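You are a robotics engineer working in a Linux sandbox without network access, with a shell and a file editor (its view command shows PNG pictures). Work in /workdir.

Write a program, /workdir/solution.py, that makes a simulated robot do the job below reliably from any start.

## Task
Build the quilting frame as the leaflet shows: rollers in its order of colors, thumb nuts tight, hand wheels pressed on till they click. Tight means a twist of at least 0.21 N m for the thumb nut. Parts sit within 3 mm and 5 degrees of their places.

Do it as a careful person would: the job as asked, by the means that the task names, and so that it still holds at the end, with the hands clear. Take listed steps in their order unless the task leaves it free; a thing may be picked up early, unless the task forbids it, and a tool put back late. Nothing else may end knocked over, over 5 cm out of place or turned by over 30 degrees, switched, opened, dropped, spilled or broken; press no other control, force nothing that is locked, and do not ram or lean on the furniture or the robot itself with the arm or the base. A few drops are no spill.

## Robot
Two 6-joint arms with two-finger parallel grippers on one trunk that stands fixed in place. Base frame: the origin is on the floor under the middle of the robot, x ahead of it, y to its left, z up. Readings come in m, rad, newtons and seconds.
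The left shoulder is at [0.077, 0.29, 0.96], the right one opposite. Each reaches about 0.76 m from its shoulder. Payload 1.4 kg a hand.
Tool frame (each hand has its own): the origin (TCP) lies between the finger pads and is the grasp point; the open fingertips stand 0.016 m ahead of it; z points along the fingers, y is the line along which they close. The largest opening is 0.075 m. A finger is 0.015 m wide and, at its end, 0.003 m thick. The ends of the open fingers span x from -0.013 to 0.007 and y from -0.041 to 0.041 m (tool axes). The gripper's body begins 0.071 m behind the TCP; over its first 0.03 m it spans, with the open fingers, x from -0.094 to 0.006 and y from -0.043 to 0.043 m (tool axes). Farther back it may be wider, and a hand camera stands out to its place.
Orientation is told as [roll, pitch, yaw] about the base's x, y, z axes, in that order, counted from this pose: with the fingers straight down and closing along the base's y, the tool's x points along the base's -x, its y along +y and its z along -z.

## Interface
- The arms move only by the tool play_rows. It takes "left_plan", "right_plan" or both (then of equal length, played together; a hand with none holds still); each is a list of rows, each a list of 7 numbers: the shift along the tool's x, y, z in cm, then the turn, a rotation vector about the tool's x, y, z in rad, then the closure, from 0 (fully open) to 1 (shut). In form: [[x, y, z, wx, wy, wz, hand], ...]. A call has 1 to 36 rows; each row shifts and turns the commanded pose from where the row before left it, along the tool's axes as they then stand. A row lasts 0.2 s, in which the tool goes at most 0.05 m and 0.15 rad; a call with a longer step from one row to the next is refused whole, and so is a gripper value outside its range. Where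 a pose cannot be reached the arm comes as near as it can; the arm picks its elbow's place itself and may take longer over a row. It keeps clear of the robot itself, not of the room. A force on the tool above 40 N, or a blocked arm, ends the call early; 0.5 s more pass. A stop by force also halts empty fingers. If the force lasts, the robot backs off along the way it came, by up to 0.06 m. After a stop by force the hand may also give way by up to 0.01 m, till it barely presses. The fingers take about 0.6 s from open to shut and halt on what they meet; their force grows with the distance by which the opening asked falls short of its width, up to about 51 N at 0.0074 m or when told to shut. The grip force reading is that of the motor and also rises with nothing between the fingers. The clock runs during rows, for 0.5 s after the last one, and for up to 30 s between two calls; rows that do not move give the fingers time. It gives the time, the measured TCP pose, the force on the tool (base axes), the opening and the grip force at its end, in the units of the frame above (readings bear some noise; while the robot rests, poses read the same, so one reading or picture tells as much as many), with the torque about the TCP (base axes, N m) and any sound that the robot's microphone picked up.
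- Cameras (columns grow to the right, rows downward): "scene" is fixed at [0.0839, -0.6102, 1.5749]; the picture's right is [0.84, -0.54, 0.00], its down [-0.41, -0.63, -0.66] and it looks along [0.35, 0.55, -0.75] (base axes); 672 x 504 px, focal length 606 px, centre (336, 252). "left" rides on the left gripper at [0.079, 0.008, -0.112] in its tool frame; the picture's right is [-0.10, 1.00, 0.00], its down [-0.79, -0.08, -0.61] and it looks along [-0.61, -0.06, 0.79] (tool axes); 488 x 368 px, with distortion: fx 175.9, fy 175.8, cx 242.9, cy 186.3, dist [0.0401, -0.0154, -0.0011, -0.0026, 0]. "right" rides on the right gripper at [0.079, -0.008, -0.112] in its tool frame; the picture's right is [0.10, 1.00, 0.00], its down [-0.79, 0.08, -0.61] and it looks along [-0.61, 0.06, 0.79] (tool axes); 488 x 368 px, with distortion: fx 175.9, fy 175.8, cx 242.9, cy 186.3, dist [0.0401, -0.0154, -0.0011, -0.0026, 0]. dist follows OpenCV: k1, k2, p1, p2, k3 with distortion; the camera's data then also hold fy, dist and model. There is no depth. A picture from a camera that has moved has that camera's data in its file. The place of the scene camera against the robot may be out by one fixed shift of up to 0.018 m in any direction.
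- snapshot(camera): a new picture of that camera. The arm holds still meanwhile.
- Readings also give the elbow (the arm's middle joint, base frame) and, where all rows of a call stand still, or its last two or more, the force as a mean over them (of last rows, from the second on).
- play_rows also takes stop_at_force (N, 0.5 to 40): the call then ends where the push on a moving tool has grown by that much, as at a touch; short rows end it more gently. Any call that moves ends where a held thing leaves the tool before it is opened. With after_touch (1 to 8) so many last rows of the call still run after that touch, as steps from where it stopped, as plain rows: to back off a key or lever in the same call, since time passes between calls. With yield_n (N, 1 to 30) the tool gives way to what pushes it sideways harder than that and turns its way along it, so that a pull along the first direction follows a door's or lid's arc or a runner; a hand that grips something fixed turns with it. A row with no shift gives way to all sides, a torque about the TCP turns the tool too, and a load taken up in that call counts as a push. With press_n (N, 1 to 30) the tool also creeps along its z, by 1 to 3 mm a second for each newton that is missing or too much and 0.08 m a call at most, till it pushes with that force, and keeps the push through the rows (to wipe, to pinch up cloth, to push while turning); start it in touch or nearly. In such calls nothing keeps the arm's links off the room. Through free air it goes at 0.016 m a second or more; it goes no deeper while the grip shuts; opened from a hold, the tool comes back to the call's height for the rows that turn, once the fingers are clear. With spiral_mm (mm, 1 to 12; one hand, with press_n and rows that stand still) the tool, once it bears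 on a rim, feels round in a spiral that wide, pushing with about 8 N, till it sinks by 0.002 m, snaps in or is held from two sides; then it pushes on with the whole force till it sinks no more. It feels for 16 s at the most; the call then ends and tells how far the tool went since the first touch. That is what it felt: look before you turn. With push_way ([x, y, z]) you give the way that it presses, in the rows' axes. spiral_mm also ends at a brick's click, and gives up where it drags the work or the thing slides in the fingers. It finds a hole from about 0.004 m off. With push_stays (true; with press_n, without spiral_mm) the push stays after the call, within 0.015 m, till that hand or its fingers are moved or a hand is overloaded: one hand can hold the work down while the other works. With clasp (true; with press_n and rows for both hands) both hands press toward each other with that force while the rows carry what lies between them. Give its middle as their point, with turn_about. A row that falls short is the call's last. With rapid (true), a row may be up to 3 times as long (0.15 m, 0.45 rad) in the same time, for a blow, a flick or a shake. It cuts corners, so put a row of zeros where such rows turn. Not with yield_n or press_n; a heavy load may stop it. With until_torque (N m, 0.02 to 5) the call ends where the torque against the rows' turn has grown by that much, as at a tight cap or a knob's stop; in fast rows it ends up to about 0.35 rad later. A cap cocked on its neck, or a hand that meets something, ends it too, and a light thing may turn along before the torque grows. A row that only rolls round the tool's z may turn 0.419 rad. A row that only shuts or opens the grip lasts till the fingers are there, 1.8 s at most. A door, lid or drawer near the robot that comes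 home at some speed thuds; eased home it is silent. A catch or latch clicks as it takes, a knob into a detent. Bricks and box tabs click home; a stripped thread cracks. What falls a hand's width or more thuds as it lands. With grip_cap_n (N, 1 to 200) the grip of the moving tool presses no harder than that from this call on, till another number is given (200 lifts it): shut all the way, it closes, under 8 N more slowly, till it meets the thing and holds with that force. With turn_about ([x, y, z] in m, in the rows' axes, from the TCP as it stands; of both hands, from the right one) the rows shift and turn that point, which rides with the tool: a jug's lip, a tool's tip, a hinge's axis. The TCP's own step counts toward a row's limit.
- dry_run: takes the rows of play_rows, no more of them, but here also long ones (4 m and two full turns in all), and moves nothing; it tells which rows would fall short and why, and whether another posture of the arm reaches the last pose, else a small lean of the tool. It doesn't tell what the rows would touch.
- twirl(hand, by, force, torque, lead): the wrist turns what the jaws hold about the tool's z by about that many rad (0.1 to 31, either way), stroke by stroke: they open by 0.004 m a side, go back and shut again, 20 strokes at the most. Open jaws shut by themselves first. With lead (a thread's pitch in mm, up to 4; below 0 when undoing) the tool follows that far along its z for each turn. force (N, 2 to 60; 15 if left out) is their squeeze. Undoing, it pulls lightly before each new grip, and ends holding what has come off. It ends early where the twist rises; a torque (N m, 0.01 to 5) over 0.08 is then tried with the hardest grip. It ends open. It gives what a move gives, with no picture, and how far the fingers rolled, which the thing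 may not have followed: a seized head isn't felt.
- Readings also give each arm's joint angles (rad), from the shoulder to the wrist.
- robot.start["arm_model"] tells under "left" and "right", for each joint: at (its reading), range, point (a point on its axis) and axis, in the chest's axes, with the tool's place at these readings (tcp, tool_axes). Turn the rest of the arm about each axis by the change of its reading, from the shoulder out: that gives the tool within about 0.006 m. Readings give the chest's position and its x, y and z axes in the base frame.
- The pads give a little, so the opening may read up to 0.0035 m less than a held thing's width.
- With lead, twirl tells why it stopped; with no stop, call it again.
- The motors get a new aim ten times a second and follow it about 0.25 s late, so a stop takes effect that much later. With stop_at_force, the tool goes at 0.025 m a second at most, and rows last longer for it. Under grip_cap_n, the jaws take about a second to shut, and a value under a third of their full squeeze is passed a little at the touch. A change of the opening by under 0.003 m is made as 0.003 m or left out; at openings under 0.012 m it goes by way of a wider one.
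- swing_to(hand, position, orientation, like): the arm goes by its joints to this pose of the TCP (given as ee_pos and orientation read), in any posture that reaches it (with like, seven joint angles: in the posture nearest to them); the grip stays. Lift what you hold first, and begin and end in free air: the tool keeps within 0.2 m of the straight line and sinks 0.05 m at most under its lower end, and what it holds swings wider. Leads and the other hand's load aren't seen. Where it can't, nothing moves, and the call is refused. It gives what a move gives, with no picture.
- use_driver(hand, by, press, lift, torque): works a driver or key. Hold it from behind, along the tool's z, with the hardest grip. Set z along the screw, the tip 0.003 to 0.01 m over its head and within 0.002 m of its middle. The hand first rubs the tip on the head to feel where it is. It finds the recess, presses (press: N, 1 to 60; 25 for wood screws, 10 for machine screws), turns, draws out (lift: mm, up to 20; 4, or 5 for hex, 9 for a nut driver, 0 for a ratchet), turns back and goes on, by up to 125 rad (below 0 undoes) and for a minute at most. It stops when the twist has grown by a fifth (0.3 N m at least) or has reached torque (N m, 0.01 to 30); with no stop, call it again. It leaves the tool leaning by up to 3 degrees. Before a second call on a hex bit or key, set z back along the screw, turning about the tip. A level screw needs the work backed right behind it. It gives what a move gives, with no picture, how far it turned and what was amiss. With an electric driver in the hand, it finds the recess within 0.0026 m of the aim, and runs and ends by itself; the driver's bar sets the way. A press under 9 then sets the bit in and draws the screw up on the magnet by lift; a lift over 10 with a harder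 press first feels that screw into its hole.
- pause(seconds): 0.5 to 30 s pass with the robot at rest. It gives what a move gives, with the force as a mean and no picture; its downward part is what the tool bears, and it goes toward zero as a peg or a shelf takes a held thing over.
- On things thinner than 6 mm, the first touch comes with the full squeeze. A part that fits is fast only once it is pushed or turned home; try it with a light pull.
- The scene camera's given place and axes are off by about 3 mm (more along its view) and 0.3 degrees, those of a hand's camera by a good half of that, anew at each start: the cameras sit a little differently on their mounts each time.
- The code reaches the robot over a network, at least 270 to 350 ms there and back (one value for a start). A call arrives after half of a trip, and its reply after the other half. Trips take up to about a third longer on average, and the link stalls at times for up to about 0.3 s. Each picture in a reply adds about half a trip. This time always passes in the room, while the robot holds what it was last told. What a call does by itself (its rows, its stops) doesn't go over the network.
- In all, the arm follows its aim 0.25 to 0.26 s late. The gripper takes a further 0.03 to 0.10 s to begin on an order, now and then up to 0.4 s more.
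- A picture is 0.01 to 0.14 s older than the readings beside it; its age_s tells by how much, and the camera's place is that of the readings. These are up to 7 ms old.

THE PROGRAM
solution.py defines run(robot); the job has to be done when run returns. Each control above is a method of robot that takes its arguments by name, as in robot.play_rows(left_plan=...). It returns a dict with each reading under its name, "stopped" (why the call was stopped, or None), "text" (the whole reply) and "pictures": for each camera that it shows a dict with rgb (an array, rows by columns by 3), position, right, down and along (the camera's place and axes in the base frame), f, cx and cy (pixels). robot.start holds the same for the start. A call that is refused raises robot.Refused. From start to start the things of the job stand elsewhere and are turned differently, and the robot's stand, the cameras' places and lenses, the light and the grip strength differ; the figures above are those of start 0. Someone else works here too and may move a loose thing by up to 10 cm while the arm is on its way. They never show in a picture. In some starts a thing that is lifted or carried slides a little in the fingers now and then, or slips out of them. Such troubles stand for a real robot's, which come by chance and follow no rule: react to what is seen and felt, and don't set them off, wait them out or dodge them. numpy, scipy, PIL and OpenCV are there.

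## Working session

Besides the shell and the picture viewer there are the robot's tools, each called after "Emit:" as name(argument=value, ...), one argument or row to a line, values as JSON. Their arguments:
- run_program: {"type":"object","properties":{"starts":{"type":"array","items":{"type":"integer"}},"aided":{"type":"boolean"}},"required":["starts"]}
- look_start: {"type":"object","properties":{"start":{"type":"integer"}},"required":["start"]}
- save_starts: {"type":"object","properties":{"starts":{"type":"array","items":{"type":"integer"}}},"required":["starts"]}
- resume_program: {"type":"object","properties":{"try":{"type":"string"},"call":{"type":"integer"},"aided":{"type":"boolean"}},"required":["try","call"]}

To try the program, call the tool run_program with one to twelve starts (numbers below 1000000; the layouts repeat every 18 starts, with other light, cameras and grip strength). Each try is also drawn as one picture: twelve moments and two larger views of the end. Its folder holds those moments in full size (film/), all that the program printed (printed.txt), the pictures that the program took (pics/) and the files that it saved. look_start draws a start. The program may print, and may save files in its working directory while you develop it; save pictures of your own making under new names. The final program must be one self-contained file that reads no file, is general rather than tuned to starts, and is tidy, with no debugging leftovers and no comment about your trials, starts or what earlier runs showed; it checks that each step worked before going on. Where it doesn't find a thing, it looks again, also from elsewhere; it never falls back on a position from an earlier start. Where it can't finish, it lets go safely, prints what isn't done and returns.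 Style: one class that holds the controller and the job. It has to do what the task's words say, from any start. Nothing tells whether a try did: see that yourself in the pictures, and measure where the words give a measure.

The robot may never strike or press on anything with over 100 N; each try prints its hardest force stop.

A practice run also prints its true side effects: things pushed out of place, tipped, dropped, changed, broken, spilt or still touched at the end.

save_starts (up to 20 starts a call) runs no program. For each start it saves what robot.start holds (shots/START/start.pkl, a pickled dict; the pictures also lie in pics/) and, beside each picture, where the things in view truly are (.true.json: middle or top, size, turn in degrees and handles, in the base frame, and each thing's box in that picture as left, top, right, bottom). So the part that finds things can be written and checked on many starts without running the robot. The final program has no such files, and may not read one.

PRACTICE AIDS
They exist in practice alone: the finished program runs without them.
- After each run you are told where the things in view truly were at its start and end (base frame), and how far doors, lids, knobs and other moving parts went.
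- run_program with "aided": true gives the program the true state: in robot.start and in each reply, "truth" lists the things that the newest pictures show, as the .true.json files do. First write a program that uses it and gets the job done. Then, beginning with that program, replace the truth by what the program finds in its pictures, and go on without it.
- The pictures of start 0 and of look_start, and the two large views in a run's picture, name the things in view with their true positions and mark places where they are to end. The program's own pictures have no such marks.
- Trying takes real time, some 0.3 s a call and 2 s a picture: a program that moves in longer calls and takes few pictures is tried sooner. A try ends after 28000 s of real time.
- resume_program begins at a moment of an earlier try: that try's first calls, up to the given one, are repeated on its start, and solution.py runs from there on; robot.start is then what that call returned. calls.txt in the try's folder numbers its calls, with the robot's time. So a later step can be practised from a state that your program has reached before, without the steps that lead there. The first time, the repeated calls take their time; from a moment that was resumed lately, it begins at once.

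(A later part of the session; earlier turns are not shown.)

Emit:
run_program(
  starts=[72,73,74,75,76,77,78,79,80,81,82,83],
  aided=true,
)

```text
start 72: the program ran to its end; ended at 4463 s after 1503 calls; force stops 0; side effects: qf wheel0 on the floor; qf wheel1 on the floor; qf wheel2 on the floor; picture: runs/029_start72/film.png
truly, at the start (base frame, m): frame base middle [0.548, -0.017, 0.792], turned -86.0 degrees; side cheek middle [0.537, -0.19, 0.767], turned -87.0 degrees; cap rail middle [0.533, -0.309, 0.747], turned -87.0 degrees; side cheek middle [0.545, -0.259, 0.767], turned -86.0 degrees; cap rail middle [0.507, -0.365, 0.747], turned -95.0 degrees; orange roller middle [0.551, 0.154, 0.76], turned -89.0 degrees; white roller middle [0.551, 0.258, 0.76], turned -89.0 degrees; blue roller middle [0.551, 0.206, 0.76], turned -89.0 degrees; washer middle [0.492, 0.433, 0.756], turned -6.0 degrees; washer middle [0.546, 0.427, 0.756], turned -6.0 degrees; washer middle [0.6, 0.421, 0.756], turned -6.0 degrees; washer middle [0.653, 0.415, 0.756], turned -6.0 degrees; hand wheel middle [0.418, 0.333, 0.749], turned 0.0 degrees; hand wheel middle [0.572, 0.337, 0.749], turned 7.0 degrees; hand wheel middle [0.691, 0.352, 0.749], turned 23.0 degrees; thumb nut middle [0.481, -0.429, 0.748], turned -30.0 degrees
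truly, at the end (base frame, m): frame base middle [0.546, -0.018, 0.792], turned -86.0 degrees; side cheek middle [0.553, -0.117, 0.785], turned -86.0 degrees; cap rail middle [0.54, 0.081, 0.82], turned -86.0 degrees; side cheek middle [0.539, 0.081, 0.785], turned -86.0 degrees; cap rail middle [0.554, -0.117, 0.82], turned -86.0 degrees; orange roller middle [0.489, -0.029, 0.806], turned 4.0 degrees; white roller middle [0.547, -0.025, 0.806], turned 4.0 degrees; blue roller middle [0.604, -0.021, 0.806], turned 4.0 degrees; washer middle [0.461, -0.124, 0.828], turned -109.0 degrees; washer middle [0.633, 0.088, 0.828], turned -49.0 degrees; washer middle [0.447, 0.075, 0.828], turned -63.0 degrees; hand wheel middle [0.471, 0.07, 0.009], turned 168.0 degrees; hand wheel middle [0.465, -0.12, 0.009], turned -84.0 degrees; thumb nut middle [0.632, 0.088, 0.837], turned -4.0 degrees; thumb nut middle [0.447, 0.075, 0.837], turned 14.0 degrees; thumb nut middle [0.461, -0.124, 0.837], turned 14.0 degrees
The washer catches on its way in.
The nut catches on its way in.
Mishap: the wheel is no longer in its place.
Mishap: the wheel is no longer in its place.
Mishap: the wheel is no longer in its place.
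Mishap: no wheel is to be found.
Mishap: no wheel is to be found.
Mishap: no wheel is to be found.
Mishap: no wheel is to be found.
Giving up: no wheel is to be found.
Not done: wheel, wheel, wheel.

start 73: the program ran to its end; ended at 2821 s after 1161 calls; force stops 0; side effects: none; picture: runs/029_start73/film.png
truly, at the start (base frame, m): frame base middle [0.542, -0.01, 0.792], turned -93.0 degrees; side cheek middle [0.496, -0.189, 0.767], turned -89.0 degrees; cap rail middle [0.538, -0.312, 0.747], turned -87.0 degrees; side cheek middle [0.56, -0.253, 0.767], turned -86.0 degrees; cap rail middle [0.593, -0.366, 0.747], turned -86.0 degrees; orange roller middle [0.563, 0.167, 0.76], turned -90.0 degrees; white roller middle [0.563, 0.271, 0.76], turned -90.0 degrees; blue roller middle [0.563, 0.219, 0.76], turned -90.0 degrees; washer middle [0.431, 0.463, 0.756], turned -6.0 degrees; washer middle [0.484, 0.457, 0.756], turned -6.0 degrees; washer middle [0.538, 0.451, 0.756], turned -6.0 degrees; washer middle [0.592, 0.445, 0.756], turned -6.0 degrees; hand wheel middle [0.467, 0.345, 0.749], turned -3.0 degrees; hand wheel middle [0.552, 0.38, 0.749], turned 14.0 degrees; hand wheel middle [0.705, 0.339, 0.749], turned 6.0 degrees; thumb nut middle [0.428, -0.396, 0.748], turned -2.0 degrees
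truly, at the end (base frame, m): frame base middle [0.542, -0.012, 0.792], turned -93.0 degrees; side cheek middle [0.547, 0.088, 0.785], turned -94.0 degrees; cap rail middle [0.546, 0.088, 0.82], turned -93.0 degrees; side cheek middle [0.535, -0.111, 0.785], turned -94.0 degrees; cap rail middle [0.535, -0.111, 0.82], turned -93.0 degrees; orange roller middle [0.483, -0.015, 0.806], turned -3.0 degrees; white roller middle [0.54, -0.018, 0.806], turned 177.0 degrees; blue roller middle [0.598, -0.022, 0.806], turned -3.0 degrees; washer middle [0.443, -0.106, 0.828], turned -169.0 degrees; washer middle [0.64, 0.084, 0.828], turned -69.0 degrees; washer middle [0.455, 0.094, 0.828], turned -46.0 degrees; hand wheel middle [0.592, -0.135, 0.806], turned -3.0 degrees; hand wheel middle [0.534, -0.131, 0.806], turned -3.0 degrees; hand wheel middle [0.476, -0.128, 0.806], turned 176.0 degrees; thumb nut middle [0.629, -0.117, 0.837], turned 22.0 degrees; thumb nut middle [0.64, 0.083, 0.837], turned 32.0 degrees
Mishap: an arm did not get through: stopped in row 5 (right hand): the held thing left the tool; the commanded pose is now the measured one.
The washer catches on its way in.
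The washer catches on its way in.
The quilting frame is built.

start 74: the program ran to its end; ended at 2984 s after 1221 calls; force stops 1, the hardest at 41 N; side effects: none; picture: runs/029_start74/film.png
truly, at the start (base frame, m): frame base middle [0.559, -0.009, 0.792], turned -92.0 degrees; side cheek middle [0.54, -0.191, 0.767], turned -85.0 degrees; cap rail middle [0.597, -0.315, 0.747], turned -90.0 degrees; side cheek middle [0.56, -0.246, 0.767], turned -90.0 degrees; cap rail middle [0.543, -0.366, 0.747], turned -88.0 degrees; orange roller middle [0.563, 0.167, 0.76], turned -90.0 degrees; white roller middle [0.563, 0.271, 0.76], turned -90.0 degrees; blue roller middle [0.563, 0.219, 0.76], turned -90.0 degrees; washer middle [0.442, 0.421, 0.756], turned -8.0 degrees; washer middle [0.496, 0.413, 0.756], turned -8.0 degrees; washer middle [0.549, 0.406, 0.756], turned -8.0 degrees; washer middle [0.603, 0.398, 0.756], turned -8.0 degrees; hand wheel middle [0.422, 0.341, 0.749], turned 3.0 degrees; hand wheel middle [0.546, 0.338, 0.749], turned -5.0 degrees; hand wheel middle [0.737, 0.354, 0.749], turned -27.0 degrees; thumb nut middle [0.448, -0.42, 0.748], turned 3.0 degrees
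truly, at the end (base frame, m): frame base middle [0.559, 0.004, 0.792], turned -92.0 degrees; side cheek middle [0.555, -0.095, 0.785], turned -92.0 degrees; cap rail middle [0.561, 0.104, 0.82], turned -91.0 degrees; side cheek middle [0.561, 0.104, 0.785], turned -92.0 degrees; cap rail middle [0.554, -0.095, 0.82], turned -92.0 degrees; orange roller middle [0.5, 0.0, 0.806], turned -2.0 degrees; white roller middle [0.558, -0.002, 0.806], turned -2.0 degrees; blue roller middle [0.616, -0.004, 0.806], turned -2.0 degrees; washer middle [0.654, 0.101, 0.828], turned -59.0 degrees; washer middle [0.462, -0.092, 0.828], turned -25.0 degrees; washer middle [0.469, 0.106, 0.828], turned -43.0 degrees; hand wheel middle [0.555, -0.115, 0.806], turned 178.0 degrees; hand wheel middle [0.612, -0.117, 0.806], turned 175.0 degrees; hand wheel middle [0.497, -0.114, 0.806], turned -1.0 degrees; thumb nut middle [0.463, -0.093, 0.837], turned 7.0 degrees; thumb nut middle [0.648, -0.099, 0.837], turned 8.0 degrees
The rail catches on its way in.
The rail catches on its way in.
The nut catches on its way in.
Mishap: the wheel does not click.
The quilting frame is built.

start 75: the program ran to its end; ended at 2936 s after 1176 calls; force stops 0; side effects: none; picture: runs/029_start75/film.png
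truly, at the start (base frame, m): frame base middle [0.549, 0.003, 0.792], turned -91.0 degrees; side cheek middle [0.494, -0.178, 0.767], turned -97.0 degrees; cap rail middle [0.554, -0.317, 0.747], turned -89.0 degrees; side cheek middle [0.513, -0.233, 0.767], turned -94.0 degrees; cap rail middle [0.571, -0.368, 0.747], turned -86.0 degrees; orange roller middle [0.587, 0.177, 0.76], turned -92.0 degrees; white roller middle [0.591, 0.281, 0.76], turned -92.0 degrees; blue roller middle [0.589, 0.229, 0.76], turned -92.0 degrees; washer middle [0.444, 0.427, 0.756], turned 11.0 degrees; washer middle [0.497, 0.437, 0.756], turned 11.0 degrees; washer middle [0.55, 0.448, 0.756], turned 11.0 degrees; washer middle [0.603, 0.459, 0.756], turned 11.0 degrees; hand wheel middle [0.425, 0.254, 0.749], turned 28.0 degrees; hand wheel middle [0.493, 0.347, 0.749], turned 21.0 degrees; hand wheel middle [0.665, 0.365, 0.749], turned 20.0 degrees; thumb nut middle [0.399, -0.421, 0.748], turned 13.0 degrees
truly, at the end (base frame, m): frame base middle [0.551, 0.004, 0.792], turned -92.0 degrees; side cheek middle [0.554, 0.105, 0.785], turned -92.0 degrees; cap rail middle [0.553, 0.103, 0.82], turned -92.0 degrees; side cheek middle [0.549, -0.096, 0.785], turned -91.0 degrees; cap rail middle [0.547, -0.096, 0.82], turned -92.0 degrees; orange roller middle [0.494, -0.001, 0.806], turned -1.0 degrees; white roller middle [0.552, -0.003, 0.806], turned 179.0 degrees; blue roller middle [0.609, -0.005, 0.806], turned -1.0 degrees; washer middle [0.461, 0.106, 0.828], turned -41.0 degrees; washer middle [0.456, -0.093, 0.828], turned -36.0 degrees; hand wheel middle [0.607, -0.118, 0.806], turned -1.0 degrees; hand wheel middle [0.549, -0.117, 0.806], turned -1.0 degrees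; hand wheel middle [0.491, -0.115, 0.806], turned 179.0 degrees; thumb nut middle [0.461, 0.107, 0.837], turned 37.0 degrees; thumb nut middle [0.647, 0.101, 0.835], turned 58.0 degrees; thumb nut middle [0.641, -0.099, 0.837], turned 23.0 degrees
The washer catches on its way in.
The wheel catches on its way in.
The wheel catches on its way in.
The quilting frame is built.

start 76: the program ran to its end; ended at 3421 s after 1356 calls; force stops 0; side effects: none; picture: runs/029_start76/film.png
truly, at the start (base frame, m): frame base middle [0.537, -0.014, 0.792], turned -97.0 degrees; side cheek middle [0.56, -0.19, 0.767], turned -90.0 degrees; cap rail middle [0.514, -0.3, 0.747], turned -99.0 degrees; side cheek middle [0.519, -0.236, 0.767], turned -90.0 degrees; cap rail middle [0.547, -0.361, 0.747], turned -86.0 degrees; orange roller middle [0.563, 0.167, 0.76], turned -90.0 degrees; white roller middle [0.563, 0.271, 0.76], turned -90.0 degrees; blue roller middle [0.563, 0.219, 0.76], turned -90.0 degrees; washer middle [0.485, 0.463, 0.756], turned -15.0 degrees; washer middle [0.537, 0.448, 0.756], turned -15.0 degrees; washer middle [0.589, 0.434, 0.756], turned -15.0 degrees; washer middle [0.641, 0.42, 0.756], turned -15.0 degrees; hand wheel middle [0.418, 0.356, 0.749], turned 4.0 degrees; hand wheel middle [0.524, 0.345, 0.749], turned 2.0 degrees; hand wheel middle [0.654, 0.346, 0.749], turned -7.0 degrees; thumb nut middle [0.441, -0.421, 0.748], turned 8.0 degrees
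truly, at the end (base frame, m): frame base middle [0.539, -0.007, 0.792], turned -96.0 degrees; side cheek middle [0.549, 0.094, 0.785], turned -96.0 degrees; cap rail middle [0.527, -0.106, 0.82], turned -96.0 degrees; side cheek middle [0.529, -0.105, 0.785], turned -96.0 degrees; cap rail middle [0.549, 0.092, 0.82], turned -96.0 degrees; orange roller middle [0.481, -0.007, 0.806], turned -6.0 degrees; white roller middle [0.538, -0.013, 0.806], turned -6.0 degrees; blue roller middle [0.596, -0.019, 0.806], turned -6.0 degrees; washer middle [0.458, 0.103, 0.828], turned 6.0 degrees; washer middle [0.436, -0.095, 0.828], turned -29.0 degrees; washer middle [0.62, -0.116, 0.828], turned -60.0 degrees; hand wheel middle [0.585, -0.133, 0.806], turned -6.0 degrees; hand wheel middle [0.527, -0.126, 0.806], turned -6.0 degrees; hand wheel middle [0.47, -0.12, 0.806], turned 174.0 degrees; thumb nut middle [0.643, 0.083, 0.837], turned 45.0 degrees; thumb nut middle [0.621, -0.116, 0.837], turned 35.0 degrees
The rail catches on its way in.
The rail catches on its way in.
The rail catches on its way in.
The rail catches on its way in.
Mishap: the rail does not go in.
The rail catches on its way in.
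The rail catches on its way in.
The washer catches on its way in.
The washer catches on its way in.
Mishap: the nut is no longer in its place.
Mishap: the nut is no longer in its place.
Mishap: the nut is no longer in its place.
The nut catches on its way in.
Mishap: the nut is no longer in its place.
The wheel catches on its way in.
The wheel catches on its way in.
The quilting frame is built.

start 77: the program ran to its end; ended at 1692 s after 843 calls; force stops 0; side effects: none; picture: runs/029_start77/film.png
truly, at the start (base frame, m): frame base middle [0.555, -0.01, 0.792], turned -89.0 degrees; side cheek middle [0.505, -0.174, 0.767], turned -91.0 degrees; cap rail middle [0.485, -0.292, 0.747], turned -82.0 degrees; side cheek middle [0.557, -0.227, 0.767], turned -97.0 degrees; cap rail middle [0.589, -0.362, 0.747], turned -97.0 degrees; orange roller middle [0.523, 0.174, 0.76], turned -87.0 degrees; white roller middle [0.518, 0.278, 0.76], turned -87.0 degrees; blue roller middle [0.52, 0.226, 0.76], turned -87.0 degrees; washer middle [0.513, 0.403, 0.756], turned 7.0 degrees; washer middle [0.567, 0.409, 0.756], turned 7.0 degrees; washer middle [0.621, 0.416, 0.756], turned 7.0 degrees; washer middle [0.674, 0.422, 0.756], turned 7.0 degrees; hand wheel middle [0.451, 0.374, 0.749], turned 12.0 degrees; hand wheel middle [0.532, 0.343, 0.749], turned -10.0 degrees; hand wheel middle [0.706, 0.32, 0.749], turned 15.0 degrees; thumb nut middle [0.409, -0.393, 0.748], turned -7.0 degrees
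truly, at the end (base frame, m): frame base middle [0.484, -0.008, 0.792], turned -91.0 degrees; side cheek middle [0.482, -0.109, 0.785], turned -91.0 degrees; cap rail middle [0.485, -0.292, 0.747], turned -82.0 degrees; side cheek middle [0.485, 0.093, 0.785], turned -91.0 degrees; cap rail middle [0.501, -0.19, 0.747], turned -91.0 degrees; orange roller middle [0.426, -0.016, 0.806], turned -1.0 degrees; white roller middle [0.483, -0.013, 0.806], turned -1.0 degrees; blue roller middle [0.541, -0.015, 0.806], turned -1.0 degrees; washer middle [0.513, 0.403, 0.756], turned 7.0 degrees; washer middle [0.567, 0.409, 0.756], turned 7.0 degrees; washer middle [0.621, 0.416, 0.756], turned 7.0 degrees; washer middle [0.674, 0.422, 0.756], turned 7.0 degrees; hand wheel middle [0.451, 0.374, 0.749], turned 12.0 degrees; hand wheel middle [0.532, 0.343, 0.749], turned -10.0 degrees; hand wheel middle [0.706, 0.32, 0.749], turned 15.0 degrees; thumb nut middle [0.409, -0.393, 0.748], turned -7.0 degrees
The rail catches on its way in.
The rail catches on its way in.
The rail catches on its way in.
The rail catches on its way in.
Mishap: the rail does not go in.
The rail catches on its way in.
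The rail catches on its way in.
The rail catches on its way in.
The rail catches on its way in.
Mishap: the rail does not go in.
The rail catches on its way in.
The rail catches on its way in.
The rail catches on its way in.
The rail catches on its way in.
Mishap: the rail does not go in.
The rail catches on its way in.
The rail catches on its way in.
The rail catches on its way in.
The rail catches on its way in.
Mishap: the rail does not go in.
The rail catches on its way in.
The rail catches on its way in.
The rail catches on its way in.
The rail catches on its way in.
Mishap: the rail does not go in.
The rail catches on its way in.
The rail catches on its way in.
The rail catches on its way in.
The rail catches on its way in.
Mishap: the rail does not go in.
The rail catches on its way in.
The rail catches on its way in.
The rail catches on its way in.
The rail catches on its way in.
Mishap: the rail does not go in.
Giving up: the rail does not go in.
Not done: rail, rail, washer, washer, washer, washer, nut, nut, nut, nut, wheel, wheel, wheel.

start 78: the program ran to its end; ended at 3096 s after 1130 calls; force stops 0; side effects: none; picture: runs/029_start78/film.png
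truly, at the start (base frame, m): frame base middle [0.539, -0.027, 0.792], turned -95.0 degrees; side cheek middle [0.51, -0.189, 0.767], turned -89.0 degrees; cap rail middle [0.573, -0.314, 0.747], turned -90.0 degrees; side cheek middle [0.509, -0.252, 0.767], turned -82.0 degrees; cap rail middle [0.576, -0.355, 0.747], turned -91.0 degrees; orange roller middle [0.573, 0.173, 0.76], turned -92.0 degrees; white roller middle [0.577, 0.277, 0.76], turned -92.0 degrees; blue roller middle [0.575, 0.225, 0.76], turned -92.0 degrees; washer middle [0.446, 0.404, 0.756], turned 12.0 degrees; washer middle [0.498, 0.416, 0.756], turned 12.0 degrees; washer middle [0.551, 0.428, 0.756], turned 12.0 degrees; washer middle [0.604, 0.439, 0.756], turned 12.0 degrees; hand wheel middle [0.465, 0.34, 0.749], turned -3.0 degrees; hand wheel middle [0.545, 0.336, 0.749], turned -3.0 degrees; hand wheel middle [0.759, 0.214, 0.749], turned 10.0 degrees; thumb nut middle [0.42, -0.359, 0.748], turned 23.0 degrees
truly, at the end (base frame, m): frame base middle [0.5, -0.124, 0.792], turned -112.0 degrees; side cheek middle [0.536, -0.029, 0.785], turned -112.0 degrees; cap rail middle [0.536, -0.03, 0.82], turned -111.0 degrees; side cheek middle [0.462, -0.216, 0.785], turned -111.0 degrees; cap rail middle [0.463, -0.217, 0.82], turned -112.0 degrees; orange roller middle [0.443, -0.108, 0.806], turned -22.0 degrees; white roller middle [0.497, -0.129, 0.806], turned -22.0 degrees; blue roller middle [0.551, -0.15, 0.806], turned -22.0 degrees; washer middle [0.45, 0.003, 0.828], turned -59.0 degrees; washer middle [0.377, -0.182, 0.828], turned -40.0 degrees; hand wheel middle [0.465, 0.34, 0.749], turned -3.0 degrees; hand wheel middle [0.545, 0.336, 0.749], turned -3.0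 degrees; hand wheel middle [0.759, 0.214, 0.749], turned 10.0 degrees; thumb nut middle [0.549, -0.251, 0.837], turned 10.0 degrees; thumb nut middle [0.623, -0.065, 0.837], turned -15.0 degrees; thumb nut middle [0.45, 0.004, 0.837], turned 0.0 degrees
The rail catches on its way in.
Mishap: the nut is no longer in its place.
The nut catches on its way in.
Mishap: the fingers miss a nut.
Mishap: the fingers miss a nut.
Mishap: the fingers miss a nut.
Mishap: the fingers miss a nut.
Mishap: the frame is no longer in its place.
Mishap: the nut has moved.
Mishap: the nut is no longer in its place.
The nut catches on its way in.
Mishap: the nut does not sit in its place.
Mishap: no nut is to be found.
Mishap: no nut is to be found.
Mishap: no nut is to be found.
Mishap: no nut is to be found.
Giving up: no nut is to be found.
Not done: nut, wheel, wheel, wheel.

start 79: the program ran to its end; ended at 2793 s after 1150 calls; force stops 0; side effects: none; picture: runs/029_start79/film.png
truly, at the start (base frame, m): frame base middle [0.556, -0.021, 0.792], turned -89.0 degrees; side cheek middle [0.504, -0.186, 0.767], turned -94.0 degrees; cap rail middle [0.561, -0.311, 0.747], turned -91.0 degrees; side cheek middle [0.497, -0.243, 0.767], turned -83.0 degrees; cap rail middle [0.518, -0.351, 0.747], turned -90.0 degrees; orange roller middle [0.55, 0.153, 0.76], turned -94.0 degrees; white roller middle [0.557, 0.256, 0.76], turned -94.0 degrees; blue roller middle [0.553, 0.205, 0.76], turned -94.0 degrees; washer middle [0.525, 0.401, 0.756], turned 4.0 degrees; washer middle [0.579, 0.405, 0.756], turned 4.0 degrees; washer middle [0.633, 0.409, 0.756], turned 4.0 degrees; washer middle [0.687, 0.413, 0.756], turned 4.0 degrees; hand wheel middle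 [0.398, 0.314, 0.749], turned -6.0 degrees; hand wheel middle [0.494, 0.326, 0.749], turned -2.0 degrees; hand wheel middle [0.628, 0.323, 0.749], turned 10.0 degrees; thumb nut middle [0.448, -0.427, 0.748], turned 5.0 degrees
truly, at the end (base frame, m): frame base middle [0.559, -0.023, 0.792], turned -88.0 degrees; side cheek middle [0.563, -0.123, 0.785], turned -87.0 degrees; cap rail middle [0.553, 0.078, 0.82], turned -88.0 degrees; side cheek middle [0.553, 0.077, 0.785], turned -87.0 degrees; cap rail middle [0.562, -0.123, 0.82], turned -88.0 degrees; orange roller middle [0.501, -0.032, 0.806], turned 3.0 degrees; white roller middle [0.559, -0.029, 0.806], turned 3.0 degrees; blue roller middle [0.616, -0.027, 0.806], turned 3.0 degrees; washer middle [0.462, 0.073, 0.828], turned -34.0 degrees; washer middle [0.47, -0.126, 0.828], turned -13.0 degrees; hand wheel middle [0.507, -0.146, 0.806], turned -177.0 degrees; hand wheel middle [0.564, -0.143, 0.806], turned 3.0 degrees; hand wheel middle [0.622, -0.141, 0.806], turned 3.0 degrees; thumb nut middle [0.647, 0.081, 0.837], turned 38.0 degrees; thumb nut middle [0.47, -0.127, 0.837], turned 72.0 degrees; thumb nut middle [0.656, -0.119, 0.837], turned 40.0 degrees
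The orange catches on its way in.
Mishap: the wheel has moved.
The quilting frame is built.

start 80: the program ran to its end; ended at 2905 s after 1161 calls; force stops 0; side effects: none; picture: runs/029_start80/film.png
truly, at the start (base frame, m): frame base middle [0.543, -0.009, 0.792], turned -93.0 degrees; side cheek middle [0.525, -0.183, 0.767], turned -94.0 degrees; cap rail middle [0.484, -0.308, 0.747], turned -90.0 degrees; side cheek middle [0.541, -0.242, 0.767], turned -96.0 degrees; cap rail middle [0.56, -0.348, 0.747], turned -89.0 degrees; orange roller middle [0.537, 0.171, 0.76], turned -95.0 degrees; white roller middle [0.547, 0.275, 0.76], turned -95.0 degrees; blue roller middle [0.542, 0.223, 0.76], turned -95.0 degrees; washer middle [0.426, 0.413, 0.756], turned 19.0 degrees; washer middle [0.477, 0.431, 0.756], turned 19.0 degrees; washer middle [0.529, 0.448, 0.756], turned 19.0 degrees; washer middle [0.58, 0.465, 0.756], turned 19.0 degrees; hand wheel middle [0.498, 0.348, 0.749], turned 6.0 degrees; hand wheel middle [0.555, 0.341, 0.749], turned 0.0 degrees; hand wheel middle [0.701, 0.353, 0.749], turned -19.0 degrees; thumb nut middle [0.473, -0.394, 0.748], turned -12.0 degrees
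truly, at the end (base frame, m): frame base middle [0.546, -0.006, 0.792], turned -93.0 degrees; side cheek middle [0.539, -0.106, 0.785], turned -93.0 degrees; cap rail middle [0.55, 0.093, 0.82], turned -93.0 degrees; side cheek middle [0.55, 0.094, 0.785], turned -93.0 degrees; cap rail middle [0.539, -0.107, 0.82], turned -93.0 degrees; orange roller middle [0.487, -0.01, 0.806], turned -3.0 degrees; white roller middle [0.544, -0.013, 0.806], turned 177.0 degrees; blue roller middle [0.602, -0.017, 0.806], turned -3.0 degrees; washer middle [0.459, 0.099, 0.828], turned -12.0 degrees; washer middle [0.448, -0.101, 0.828], turned -36.0 degrees; hand wheel middle [0.596, -0.13, 0.806], turned -3.0 degrees; hand wheel middle [0.538, -0.127, 0.806], turned -3.0 degrees; hand wheel middle [0.48, -0.123, 0.806], turned 177.0 degrees; thumb nut middle [0.447, -0.1, 0.837], turned 14.0 degrees; thumb nut middle [0.644, 0.088, 0.837], turned 15.0 degrees; thumb nut middle [0.459, 0.099, 0.837], turned 77.0 degrees
The rail catches on its way in.
The rail catches on its way in.
The washer catches on its way in.
The wheel catches on its way in.
The quilting frame is built.

start 81: the program ran to its end; ended at 2827 s after 1125 calls; force stops 0; side effects: none; picture: runs/029_start81/film.png
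truly, at the start (base frame, m): frame base middle [0.543, -0.015, 0.792], turned -91.0 degrees; side cheek middle [0.553, -0.203, 0.767], turned -93.0 degrees; cap rail middle [0.553, -0.307, 0.747], turned -89.0 degrees; side cheek middle [0.485, -0.251, 0.767], turned -91.0 degrees; cap rail middle [0.659, -0.36, 0.747], turned -83.0 degrees; orange roller middle [0.593, 0.179, 0.76], turned -90.0 degrees; white roller middle [0.593, 0.283, 0.76], turned -90.0 degrees; blue roller middle [0.593, 0.231, 0.76], turned -90.0 degrees; washer middle [0.436, 0.425, 0.756], turned -1.0 degrees; washer middle [0.49, 0.425, 0.756], turned -1.0 degrees; washer middle [0.544, 0.424, 0.756], turned -1.0 degrees; washer middle [0.598, 0.423, 0.756], turned -1.0 degrees; hand wheel middle [0.441, 0.323, 0.749], turned 8.0 degrees; hand wheel middle [0.545, 0.348, 0.749], turned 8.0 degrees; hand wheel middle [0.635, 0.339, 0.749], turned 3.0 degrees; thumb nut middle [0.413, -0.402, 0.748], turned -12.0 degrees
truly, at the end (base frame, m): frame base middle [0.546, -0.013, 0.792], turned -92.0 degrees; side cheek middle [0.548, 0.088, 0.785], turned -92.0 degrees; cap rail middle [0.544, -0.113, 0.82], turned -92.0 degrees; side cheek middle [0.543, -0.112, 0.785], turned -91.0 degrees; cap rail middle [0.548, 0.086, 0.82], turned -91.0 degrees; orange roller middle [0.487, -0.018, 0.806], turned -1.0 degrees; white roller middle [0.545, -0.019, 0.806], turned 179.0 degrees; blue roller middle [0.603, -0.021, 0.806], turned -1.0 degrees; washer middle [0.45, -0.11, 0.828], turned 59.0 degrees; washer middle [0.456, 0.089, 0.828], turned -20.0 degrees; washer middle [0.635, -0.116, 0.828], turned -33.0 degrees; hand wheel middle [0.542, -0.133, 0.806], turned 178.0 degrees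; hand wheel middle [0.6, -0.134, 0.806], turned 179.0 degrees; hand wheel middle [0.485, -0.132, 0.806], turned 179.0 degrees; thumb nut middle [0.641, 0.084, 0.837], turned 29.0 degrees; thumb nut middle [0.635, -0.116, 0.837], turned -30.0 degrees
The washer catches on its way in.
The wheel catches on its way in.
The quilting frame is built.

start 82: the program ran to its end; ended at 3906 s after 1553 calls; force stops 1, the hardest at 40 N; side effects: qf wheel2 is still touched; picture: runs/029_start82/film.png
truly, at the start (base frame, m): frame base middle [0.54, -0.018, 0.792], turned -93.0 degrees; side cheek middle [0.529, -0.201, 0.767], turned -94.0 degrees; cap rail middle [0.529, -0.321, 0.747], turned -89.0 degrees; side cheek middle [0.555, -0.257, 0.767], turned -85.0 degrees; cap rail middle [0.579, -0.37, 0.747], turned -91.0 degrees; orange roller middle [0.549, 0.166, 0.76], turned -86.0 degrees; white roller middle [0.541, 0.27, 0.76], turned -86.0 degrees; blue roller middle [0.545, 0.218, 0.76], turned -86.0 degrees; washer middle [0.526, 0.415, 0.756], turned 0.0 degrees; washer middle [0.58, 0.415, 0.756], turned 0.0 degrees; washer middle [0.634, 0.415, 0.756], turned 0.0 degrees; washer middle [0.688, 0.416, 0.756], turned 0.0 degrees; hand wheel middle [0.431, 0.375, 0.749], turned -16.0 degrees; hand wheel middle [0.519, 0.349, 0.749], turned 23.0 degrees; hand wheel middle [0.722, 0.333, 0.749], turned 35.0 degrees; thumb nut middle [0.429, -0.419, 0.748], turned 18.0 degrees
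truly, at the end (base frame, m): frame base middle [0.548, -0.013, 0.792], turned -93.0 degrees; side cheek middle [0.552, 0.087, 0.785], turned -92.0 degrees; cap rail middle [0.552, 0.087, 0.82], turned -92.0 degrees; side cheek middle [0.543, -0.113, 0.785], turned -92.0 degrees; cap rail middle [0.542, -0.112, 0.82], turned -93.0 degrees; orange roller middle [0.489, -0.017, 0.806], turned -2.0 degrees; white roller middle [0.547, -0.019, 0.806], turned -2.0 degrees; blue roller middle [0.605, -0.021, 0.806], turned -3.0 degrees; washer middle [0.46, 0.091, 0.828], turned -43.0 degrees; washer middle [0.45, -0.108, 0.828], turned -22.0 degrees; hand wheel middle [0.543, -0.132, 0.806], turned 178.0 degrees; hand wheel middle [0.6, -0.135, 0.806], turned 177.0 degrees; hand wheel middle [0.497, -0.173, 0.834], turned 175.0 degrees; thumb nut middle [0.636, -0.118, 0.835], turned 79.0 degrees; thumb nut middle [0.46, 0.091, 0.837], turned -3.0 degrees; thumb nut middle [0.645, 0.082, 0.837], turned 7.0 degrees
The rail catches on its way in.
The washer catches on its way in.
The washer catches on its way in.
Mishap: the wheel is no longer in its place.
Mishap: an arm did not get through: left hand out of reach, approached as far as the arm can.
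Mishap: an arm did not get through: left hand out of reach, approached as far as the arm can.
The wheel catches on its way in.
The wheel catches on its way in.
The wheel catches on its way in.
The wheel catches on its way in.
Mishap: the wheel does not go in.
The wheel catches on its way in.
The wheel catches on its way in.
The wheel catches on its way in.
The wheel catches on its way in.
Mishap: the wheel does not go in.
The wheel catches on its way in.
The wheel catches on its way in.
Mishap: the wheel does not click.
The wheel catches on its way in.
The wheel catches on its way in.
The wheel catches on its way in.
The wheel catches on its way in.
Mishap: the wheel does not go in.
The wheel catches on its way in.
The wheel catches on its way in.
The wheel catches on its way in.
Mishap: the frame is no longer in its place.
Mishap: an arm did not get through: stopped in row 3 (right hand): the arm was blocked (forearm on something outside); the commanded pose is now the measured one.
Mishap: an arm did not get through: stopped in row 4 (right hand): the arm was blocked (forearm on something outside); the commanded pose is now the measured one.
Giving up: an arm did not get through: stopped in row 4 (right hand): the arm was blocked (forearm on something outside); the commanded pose is now the measured one.
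Giving up: an arm did not get through: stopped in row 3 (right hand): the arm was blocked; the commanded pose is now the measured one.
Not done: wheel.

start 83: the program ran to its end; ended at 3631 s after 1118 calls; force stops 0; side effects: none; picture: runs/029_start83/film.png
truly, at the start (base frame, m): frame base middle [0.379, -0.393, 0.792], turned -138.0 degrees; side cheek middle [0.269, -0.526, 0.767], turned -136.0 degrees; cap rail middle [0.157, -0.585, 0.747], turned -132.0 degrees; side cheek middle [0.197, -0.536, 0.767], turned -143.0 degrees; cap rail middle [0.088, -0.605, 0.747], turned -135.0 degrees; orange roller middle [0.504, -0.259, 0.76], turned -137.0 degrees; white roller middle [0.58, -0.188, 0.76], turned -137.0 degrees; blue roller middle [0.542, -0.223, 0.76], turned -137.0 degrees; washer middle [0.606, 0.021, 0.756], turned -42.0 degrees; washer middle [0.646, -0.016, 0.756], turned -42.0 degrees; washer middle [0.686, -0.052, 0.756], turned -42.0 degrees; washer middle [0.726, -0.088, 0.756], turned -42.0 degrees; hand wheel middle [0.572, -0.08, 0.749], turned -73.0 degrees; hand wheel middle [0.751, -0.231, 0.749], turned -11.0 degrees; hand wheel middle [0.706, -0.29, 0.749], turned -73.0 degrees; thumb nut middle [0.024, -0.612, 0.748], turned -22.0 degrees
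truly, at the end (base frame, m): frame base middle [0.379, -0.393, 0.792], turned -138.0 degrees; side cheek middle [0.454, -0.327, 0.785], turned -138.0 degrees; cap rail middle [0.305, -0.461, 0.82], turned -138.0 degrees; side cheek middle [0.304, -0.46, 0.785], turned -137.0 degrees; cap rail middle [0.453, -0.325, 0.82], turned -138.0 degrees; orange roller middle [0.336, -0.354, 0.806], turned -48.0 degrees; white roller middle [0.375, -0.398, 0.806], turned -48.0 degrees; blue roller middle [0.414, -0.44, 0.806], turned -48.0 degrees; washer middle [0.552, 0.03, 0.756], turned -48.0 degrees; washer middle [0.588, -0.01, 0.756], turned -48.0 degrees; washer middle [0.625, -0.05, 0.756], turned -48.0 degrees; washer middle [0.661, -0.09, 0.756], turned -48.0 degrees; hand wheel middle [0.572, -0.08, 0.749], turned -73.0 degrees; hand wheel middle [0.751, -0.231, 0.749], turned -11.0 degrees; hand wheel middle [0.706, -0.29, 0.749], turned -73.0 degrees; thumb nut middle [0.024, -0.612, 0.748], turned -22.0 degrees
Mishap: the washer is no longer in its place.
Mishap: the washer is no longer in its place.
Mishap: the washer is no longer in its place.
Mishap: no washer is to be found.
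Mishap: no washer is to be found.
Mishap: no washer is to be found.
Mishap: no washer is to be found.
Mishap: no washer is to be found.
Giving up: no washer is to be found.
Not done: washer, washer, washer, washer, nut, nut, nut, nut, wheel, wheel, wheel.
```

```bash
cd /workdir && ls runs/029_start75 | grep -v '^o0\|^o1' | head -50 && cat dev/f.sh dev/lg.sh dev/tr.py dev/sum.py dev/ov.py; for s in 72 73 74 75 76 77 78 79 80 81 82 83; do echo == $s; grep -h "SEATED" runs/029_start$s/log.txt | awk '{printf "%s:%s/%s/%s ", substr($5,1,2),$7,$9,$11}'; echo; done
```

```text
calls.txt
ck_k1.pkl
ck_k10.pkl
ck_k11.pkl
ck_k12.pkl
ck_k13.pkl
ck_k14.pkl
ck_k15.pkl
ck_k16.pkl
ck_k17.pkl
ck_k18.pkl
ck_k2.pkl
ck_k3.pkl
ck_k4.pkl
ck_k5.pkl
ck_k6.pkl
ck_k7.pkl
ck_k8.pkl
ck_k9.pkl
ck_survey.pkl
film
film.png
log.txt
pics
printed.txt
rec.pkl
solution.py
#!/bin/bash
# f.sh RUN pattern after [nth] [width]: compact log from the nth match of pattern on
n=$(grep -nE "$2" /workdir/runs/$1/log.txt | sed -n ${4:-1}p | cut -d: -f1); b=${6:-0}
sed -n "$((n-b)),$((n+$3))p" /workdir/runs/$1/log.txt | sed -E 's/ jump \[[^]]*\].*(held moved)/ \1/; s/ t=[0-9]+ w=[0-9]+//; s/ +/ /g' | cut -c1-${5:-150}
#!/bin/bash
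# lg.sh RUN [from] [count]: compact log
sed -E 's/ jump \[[^]]*\].*(held moved)/ \1/; s/ t=[0-9]+ w=[0-9]+//; s/ +/ /g' /workdir/runs/$1/log.txt | grep -v 'jump' | awk -v a=${2:-0} '{n=$1; gsub(/[^0-9]/,"",n); if ($1=="!!") n=$2; if (n=="" || n+0>=a) print}' | cut -c1-${4:-210} | head -${3:-100}
import sys,pickle
# tr.py RUN name n...
rec=pickle.load(open(f'/workdir/runs/{sys.argv[1]}/rec.pkl','rb'))
for n,name,kw,r in rec:
    if str(n) in sys.argv[3:]:
        for t in r.get('truth') or []:
            if any(s in t['name'] for s in sys.argv[2].split(',')): print(n,{k:v for k,v in t.items() if k not in('box',)})
import sys,re
for d in sys.argv[1:]:
    out=[];
    for l in open(d+'/log.txt'):
        m=re.match(r'\[(\d+) ',l); n=m.group(1) if m else ''
        if ' DROP ' in l: out.append('\n  %s D %s'%(n,' '.join(l.split('DROP ')[1].split()[:2])))
        elif ' FIND ' in l:
            s=l.split('FIND ')[1]; v=re.findall(r'-?\d+\.\d*',s); out.append(' F(%s)'%('lost' if 'lost' in s else '%s %s z%s up%s'%(v[0],v[1],v[2],v[5])))
        elif ' TAKE ' in l: out.append(' T'+l.split(' w ')[1].split()[0]+'/'+l.split()[-1])
        elif 'SETDOWN' in l: out.append(' S')
        elif 'RESULT' in l: out.append(' => '+l.split('RESULT ')[1].split()[0]+' |')
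        elif 'Mishap' in l: out.append(' !')
    print(d[-7:],''.join(out))
import sys,cv2,glob,os,numpy as np
# ov.py DIR cols x0 y0 w h scale n... : crops of overlays ('p' prefix: raw picture); n may be RUN:n
d=sys.argv[1];cols,x,y,w,h=map(int,sys.argv[2:7]);s=float(sys.argv[7]);ims=[]
if os.path.exists('v/a.png'): os.remove('v/a.png')
for n in sys.argv[8:]:
    if ':' in n: d,n=n.split(':')
    if n[0]=='p': im=cv2.imread(f'runs/{d}/r{int(n[1:]):04d}.png');im=cv2.resize(im,None,fx=2,fy=2,interpolation=cv2.INTER_CUBIC)
    else: im=cv2.imread(f'runs/{d}/o{int(n):04d}.jpg')
    im=cv2.resize(im[y:y+h,x:x+w],(int(w*s),int(h*s)),interpolation=cv2.INTER_CUBIC);cv2.putText(im,n,(4,16),0,.55,(0,255,255),1);ims.append(im)
while len(ims)%cols: ims.append(ims[0]*0)
cv2.imwrite('v/a.png',np.vstack([np.hstack(ims[i:i+cols]) for i in range(0,len(ims),cols)]))
== 72
ch:0.5/0.69/117 ch:0.3/0.61/154 or:0.7/0.91/91 wh:0.3/0.73/96 bl:0.0/0.92/87 ra:0.2/0.67/85 ra:0.0/0.45/123 wa:0.6/0.63/24 wa:-0.9/0.23/15 wa:0.2/0.55/24 wa:0.9/0.67/17 nu:0.4/0.27/38 nu:0.1/0.50/37 nu:0.3/0.80/45 nu:-0.1/0.60/41 
== 73
ch:0.1/0.83/87 ch:0.4/0.54/158 or:-0.3/0.91/113 wh:0.1/0.85/116 bl:0.2/0.95/103 ra:-0.3/0.60/89 ra:0.6/0.50/115 wa:0.5/0.66/25 wa:-1.0/0.32/16 wa:0.3/0.78/18 wa:0.4/0.79/20 nu:-0.0/0.86/32 nu:0.2/0.42/36 nu:0.3/0.58/37 nu:-0.0/0.73/45 wh:0.5/0.57/40 wh:-0.4/0.32/43 wh:0.0/0.63/37 
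== 74
ch:-0.1/0.79/90 ch:0.1/0.68/159 or:0.3/0.89/86 wh:0.3/0.78/94 bl:0.4/0.92/85 ra:-0.1/0.73/92 ra:1.7/0.51/113 wa:0.5/0.62/18 wa:-0.2/0.29/21 wa:0.3/0.82/19 wa:-0.1/0.74/19 nu:-1.2/0.26/46 nu:0.3/0.40/37 nu:-0.2/0.67/37 nu:0.3/0.44/30 wh:0.1/0.59/41 wh:0.2/0.58/44 wh:-0.1/0.43/40 
== 75
ch:2.2/0.49/76 ch:-0.0/0.45/157 or:-0.1/0.90/77 wh:0.4/0.78/71 bl:0.6/0.92/74 ra:0.2/0.65/91 ra:0.4/0.45/120 wa:-0.7/0.38/13 wa:0.4/0.54/24 wa:0.5/0.79/20 wa:0.4/0.65/16 nu:-1.3/0.23/43 nu:0.2/0.42/38 nu:0.6/0.73/43 nu:-0.0/0.66/44 wh:0.1/0.40/34 wh:0.5/0.56/16 wh:-0.0/0.79/16 
== 76
ch:0.5/0.78/92 ch:0.5/0.46/146 or:0.7/0.92/72 wh:0.3/0.81/89 bl:0.3/0.91/67 ra:-0.0/0.67/100 ra:0.6/0.53/123 wa:0.4/0.64/18 wa:0.6/0.65/25 wa:0.1/0.91/21 wa:0.4/0.69/17 nu:0.4/0.60/40 nu:0.7/0.35/37 nu:0.5/0.41/39 nu:-0.6/0.72/45 wh:0.1/0.55/34 wh:0.1/0.24/41 wh:-0.2/0.37/37 
== 77
ch:0.5/0.85/99 ch:0.0/0.42/159 or:0.7/0.94/109 wh:0.6/0.78/117 bl:0.3/0.93/89 
== 78
ch:0.8/0.74/96 ch:0.5/0.65/155 or:-0.6/0.94/53 wh:-0.4/0.71/77 bl:-0.2/0.97/70 ra:0.2/0.54/77 ra:0.1/0.62/114 wa:0.2/0.64/18 wa:1.1/0.59/23 wa:0.6/0.92/24 wa:0.4/0.73/16 nu:0.9/0.90/36 nu:0.3/0.37/36 nu:0.6/0.77/35 
== 79
ch:0.6/0.78/118 ch:0.2/0.52/159 or:0.5/0.91/90 wh:0.0/0.76/91 bl:0.8/0.99/88 ra:0.5/0.50/79 ra:1.0/0.72/118 wa:0.8/0.61/17 wa:-0.2/0.69/18 wa:0.1/0.90/21 wa:0.6/0.77/15 nu:0.4/0.67/42 nu:0.0/0.57/35 nu:0.0/0.66/40 nu:-0.0/0.42/36 wh:-0.3/0.47/32 wh:-0.0/0.22/38 wh:-0.7/0.23/39 
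== 80
ch:0.5/0.80/91 ch:0.6/0.48/114 or:0.2/0.91/114 wh:0.5/0.73/116 bl:-0.1/0.95/110 ra:0.1/0.72/74 ra:0.9/0.50/101 wa:0.8/0.42/17 wa:-0.4/0.27/15 wa:0.4/0.92/22 wa:0.6/0.61/18 nu:0.7/0.59/43 nu:-0.5/0.50/33 nu:0.6/0.59/37 nu:0.2/0.47/35 wh:-0.0/0.73/44 wh:0.0/0.42/41 wh:-0.0/0.60/38 
== 81
ch:0.9/0.80/95 ch:0.5/0.55/154 or:-0.4/0.89/76 wh:0.9/0.65/72 bl:0.2/0.94/69 ra:0.3/0.69/88 ra:0.4/0.56/122 wa:0.6/0.49/18 wa:0.6/0.51/22 wa:0.4/0.88/23 wa:0.2/0.87/25 nu:-0.2/0.27/44 nu:0.1/0.54/40 nu:0.5/0.55/37 nu:-0.1/0.56/34 wh:0.0/0.25/41 wh:-0.1/0.28/41 wh:-0.0/0.65/38 
== 82
ch:0.4/0.74/108 ch:0.5/0.49/108 or:0.2/0.91/105 wh:0.5/0.72/124 bl:-0.3/0.93/89 ra:0.8/0.58/82 ra:0.5/0.52/93 wa:0.7/0.44/20 wa:-0.4/0.40/18 wa:0.1/0.84/20 wa:-0.1/0.63/18 nu:0.4/0.59/40 nu:0.1/0.61/35 nu:0.3/0.55/39 nu:-0.3/0.67/44 wh:0.0/0.33/40 wh:-0.1/0.26/39 
== 83
ch:0.0/0.30/127 ch:0.0/0.43/197 or:-0.5/0.92/138 wh:1.5/0.89/115 bl:-1.2/0.94/139 ra:0.0/0.31/113 ra:0.0/0.43/104 
```

```bash
cd /workdir && dev/f.sh 029_start72 "PUT wheel" 62 1 190
```

```text
[921] PUT wheel [ 0.058 -0.111 0.067]
[921] TAKE wheel [0.571 0.343 0.74 ] left merit 0.94 [ 5.5 0. 20.356] w 31 tilt 30
[924] look 924 left jump [ 0.021 -0.445 0.624 0.042 0.01 -0.043] ba4/3 ch9/9 cr5/28 st6/161 wh9/42 wh7/11 wh8/43
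[926] steer l err [ 2.2 -0.2 0.9 -0.1 -0.5 -0.1] F [1.2, 0.7, 1.4] z 39.6
[927] look 927 left jump [-0.26 0.543 0.568 -0.208 -0.094 0.013] ba1/12 cr7/102 st6/208 wh8/50 wh6/15 wh8/49
[928] steer l err [ 0.3 1. 1.2 0. 0.2 -0. ] F [-3.6, 1.2, 1.3] z 30.6
[929] steer l err [ 0.6 0.9 -1.2 0.1 0.3 -0. ] F [-7.1, 1.7, 1.3] z 19.1
[930] jaws [('l', 0, 0.0296, 50.8)]
[932] look 932 left held moved [ 0.215 -0.07 0.231 0.06 -0.071 -0.013]
[932] truth wheel belief-true [-0.2 6.7 -0.4] yaw -99.2 [0.572, 0.337, 0.814] 7.0 0 [0.805, 0.823]
[932] SETDOWN [0.348 0.065 0.74 ] [0. 0. 1.] [0. 0. 1.]
[934] look 934 left held moved [ 0. 0.101 0.032 0.122 -0. -0.006]
[934] look 934 left held moved [-0.023 0.042 0.092 0.563 -0.026 -0.032]
[934] look 934 left held moved [-0.03 0.071 -0.037 0.515 -0.024 -0.029]
[934] HELD wheel [(4.9, array([ 0. , 0.1, 0. , 0.1, -0. , -0. ])), (2.2, array([-0. , 0. , 0.1, 0.6, -0. , -0. ])), (2.2, array([-0. , 0.1, -0. , 0.5, -0. , -0. ]))]
[934] look 934 left held moved [-0.008 0.001 0.01 0.08 0.003 -0.004]
[935] steer l err [ 0.2 -0.1 -1.2 -0. -0.6 -0.2] F [0.8, 1.0, 2.4] z 30.0
[936] steer l err [-2.1 1.6 -0.2 0.3 0. 0.1] F [-2.4, 4.0, 2.0] z 23.0
[937] steer l err [-0.4 -0.9 -0.6 -0.1 -0.2 0.1] F [-1.5, 1.7, 1.5] z 17.6
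[937] truth wheel belief-true [ 0.9 3.9 -0.6] yaw -109.1 [0.347, 0.06, 0.748] -2.0 0 [0.739, 0.757]
 !! 938 play_rows None {'heard': 'thud, thud, thud, thud'}
[938] jaws [('l', 0.0406, 0.0405, 0.0)]
[940] look 940 left jump [ 0.446 0.841 -0.81 0.102 0.062 0.132] ba10/275 or7/119 ch6/39 ch7/67 ra4/22 ra3/37 cr9/74 wh0/20 nu4/49 wa2/8 wa0/10
PRINT Mishap: the wheel is no longer in its place.
[940] CHECKPOINT lost940
[946] look 942 left jump [ 0.165 -0.18 0.088 -0.107 -0.088 -0.131] ba8/115 or8/36 bl9/58 ch4/102 ch6/23 ra3/11 ra6/104 cr9/173 wh6/46 nu6/32 nu6/30 nu3/7 wa3/6
[946] look 944 left jump [-0.428 -0.319 -0.453 -0.064 -0.169 -0.017] ba9/109 or5/46 bl8/69 ch4/19 ch7/8 ra4/25 cr7/76 wh6/51 st8/108 wh10/29 wh10/42 nu5/20
[946] look 946 scene jump [-0.094 -0.064 0.053 0.003 -0.004 0. ] ba9/147 or9/77 bl10/74 ch8/9 ch6/38 ra8/44 ra7/42 cr9/243 wh7/75 st6/78 wh10/28 nu6/14 nu5/16 nu7/18 nu7/16
[960] look 948 right jump [ 0.464 0.257 0.099 0.008 -0.124 0.026] ba8/108 or3/51 bl9/124 ch5/24 ch6/71 ra6/69 ra6/27 wh8/81 wh9/9 nu9/15 nu8/23 wa8/5 wa5/4
[960] look 950 right jump [ 0.234 0.09 -0.17 -0.017 -0.181 0.024] ba10/160 or6/107 bl9/79 ch6/56 ch6/57 ra5/44 ra5/61 cr9/21 wh7/88 wh9/23 nu9/18 nu6/31 wa6/3
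[960] look 952 right jump [-0.109 0.234 -0.322 -0.015 0.073 0.125] ba9/133 or6/53 bl9/62 ch6/37 ch5/61 ra5/57 ra4/24 cr8/41 wh5/43 st5/35 wh10/31 nu3/21 nu5/24 nu9/13 wa4/3 wa8/5
[960] look 955 left jump [ 0.224 0.474 0.251 -0.045 -0.007 0.057] ba9/187 or7/97 bl9/60 ch5/21 ch7/54 ra6/45 ra5/17 cr7/188 wh5/67 st8/57 wh9/28 nu8/6 nu5/28 nu7/30 wa6/5 wa5/3
[960] look 957 left jump [-0.065 0.586 -0.09 -0.005 -0.136 0.142] ba8/183 or6/128 bl9/76 ch4/97 ch6/62 ra7/79 ra6/75 cr8/201 wh7/106 st8/138 wh10/17 wh9/53 nu5/7 nu6/38 nu9/19 wa2/5 wa6/3
[960] look 959 left jump [-0.099 0.456 -0.156 -0.063 0.023 0.128] ba3/78 bl9/19 ch1/101 ra6/71 cr9/203 wh2/11 st7/86 wh8/19 wh9/39 nu8/26 wa6/6
[960] look 960 scene jump [-0.079 -0.033 0.017 0.001 -0.003 0. ] ba9/147 or9/77 bl10/74 ch8/9 ch6/38 ra8/44 ra8/42 cr9/233 wh7/76 wh10/17 wh9/3 nu6/14 nu5/16 nu7/18 nu7/16
[975] look 963 right jump [ 0.175 0.091 -0.031 -0.069 -0.118 0.021] ba8/109 or3/51 bl9/123 ch5/24 ch6/72 ra6/69 ra6/27 wh8/80 wh10/8 nu9/15 nu8/24 wa8/5 wa4/4
[975] look 965 right jump [-0.04 -0.149 -0.076 0.115 0.06 -0.018] ba10/87 or1/6 bl5/8 ch6/24 ch8/44 ra5/15 ra4/18 cr6/14 wh6/9 st5/29 wh10/23 nu7/17 wa7/3
[975] look 967 right jump [ 0.171 -0.154 -0.036 0.038 0.062 0.001] ba9/137 or6/55 bl9/59 ch6/36 ch4/63 ra5/58 ra4/26 cr8/41 wh5/42 st5/36 wh9/30 nu3/22 nu4/24 nu8/13 wa3/3 wa8/4
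[975] look 970 left jump [-0.1 -0.489 0.392 0.039 -0.058 0.065] ba9/198 or6/79 bl10/57 ch8/22 ch6/49 ra6/39 ra4/22 cr8/199 wh6/65 wh9/38 nu4/29 nu8/24 nu8/11 wa7/5 wa3/3
[975] look 972 left jump [-0.03 0.368 0.161 -0.042 -0.086 0.002] ba8/138 or5/92 bl8/30 ch3/98 ch5/57 ra7/77 ra6/77 cr8/168 wh7/81 st8/167 wh10/27 nu8/16 nu6/36 nu8/28 wa5/6 wa6/3
[975] look 974 left jump [ 0.058 -0.616 0.103 0.017 0.048 0.17 ] ba4/86 or5/11 bl10/65 ch1/108 ch6/12 ra8/8 ra5/91 cr8/163 wh6/28 st6/90 wh9/21 wh9/30 nu9/21 wa5/3
[975] look 975 scene jump [-0.065 -0.017 0.017 0.001 -0.003 0. ] ba9/147 or9/77 bl10/74 ch8/9 ch6/38 ra8/44 ra8/42 cr9/243 wh7/76 wh10/28 wh9/20 nu7/14 nu5/16 nu7/18 nu7/16
[975] FIND wheel lost ['0.85/0.91', '0.79/0.86']
[975] truth wheel belief-true [ -70.1 -269.1 0. ] yaw -109.2 [0.418, 0.333, 0.749] 0.0 0 [0.74, 0.758]
[975] PUT wheel [ 0.058 -0.111 0.067]
[975] TAKE wheel [0.418 0.339 0.74 ] left merit 0.98 [ 5.5 0. 20.356] w 31 tilt 30
[977] look 977 left jump [-0.109 0.721 1.354 -0.121 -0.373 0.074] ba10/7 ch10/7 cr8/111 st7/152 wh9/47 wh8/15
[979] steer l err [ 0. -0.5 -0.1 -0.2 -0.4 0.3] F [-1.0, 0.7, 2.0] z 38.6
[980] look 980 left jump [ 0.077 -0.375 0.755 0.011 -0.063 0.054] ba4/4 cr7/75 st8/185 wh6/13
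[981] steer l err [ 1.3 -0.6 -1. 0.1 -0.3 0.1] F [-0.3, 0.1, 0.9] z 28.5
[982] steer l err [-0.4 -0.2 -0.3 0.1 -0.5 0.1] F [-2.1, 1.1, 2.1] z 20.1
[983] jaws [('l', 0, 0.03, 50.6)]
[985] look 985 left held moved [ 0.317 0.336 0.074 0.205 -0.113 -0.026]
[985] truth wheel belief-true [-0.7 5.5 0.4] yaw -59.2 [0.42, 0.333, 0.815] 1.0 0 [0.806, 0.825]
[985] SETDOWN [0.348 0.065 0.74 ] [0. 0. 1.] [0. 0. 1.]
[987] look 987 left held moved [-0.012 0.135 -0.105 0.102 -0.001 -0.005]
[987] look 987 left held moved [-0.055 0.153 -0.636 0.225 -0.008 -0.012]
[987] look 987 left held moved [-0.054 0.151 -0.636 0.212 -0.007 -0.011]
[987] HELD wheel [(4.8, array([-0. , 0.1, -0.1, 0.1, -0. , -0. ])), (2.1, array([-0.1, 0.2, -0.6, 0.2, -0. , -0. ])), (2.1, array([-0.1, 0.2, -0.6, 0.2, -0. , -0. ]))]
[987] look 987 left held moved [-0.014 0.004 -0.087 0.039 0.001 -0.002]
[988] steer l err [-1.2 -0.6 -1.4 -0.2 -0.1 0.1] F [-1.3, 1.7, 1.9] z 30.5
[989] steer l err [ 0.2 -1. 0.2 -0.4 -0.1 0.1] F [-2.3, 2.8, 1.5] z 24.1
[990] steer l err [ 0.3 -1. -1. -0.5 -0.2 0.1] F [-0.1, 0.5, 1.2] z 17.9
```

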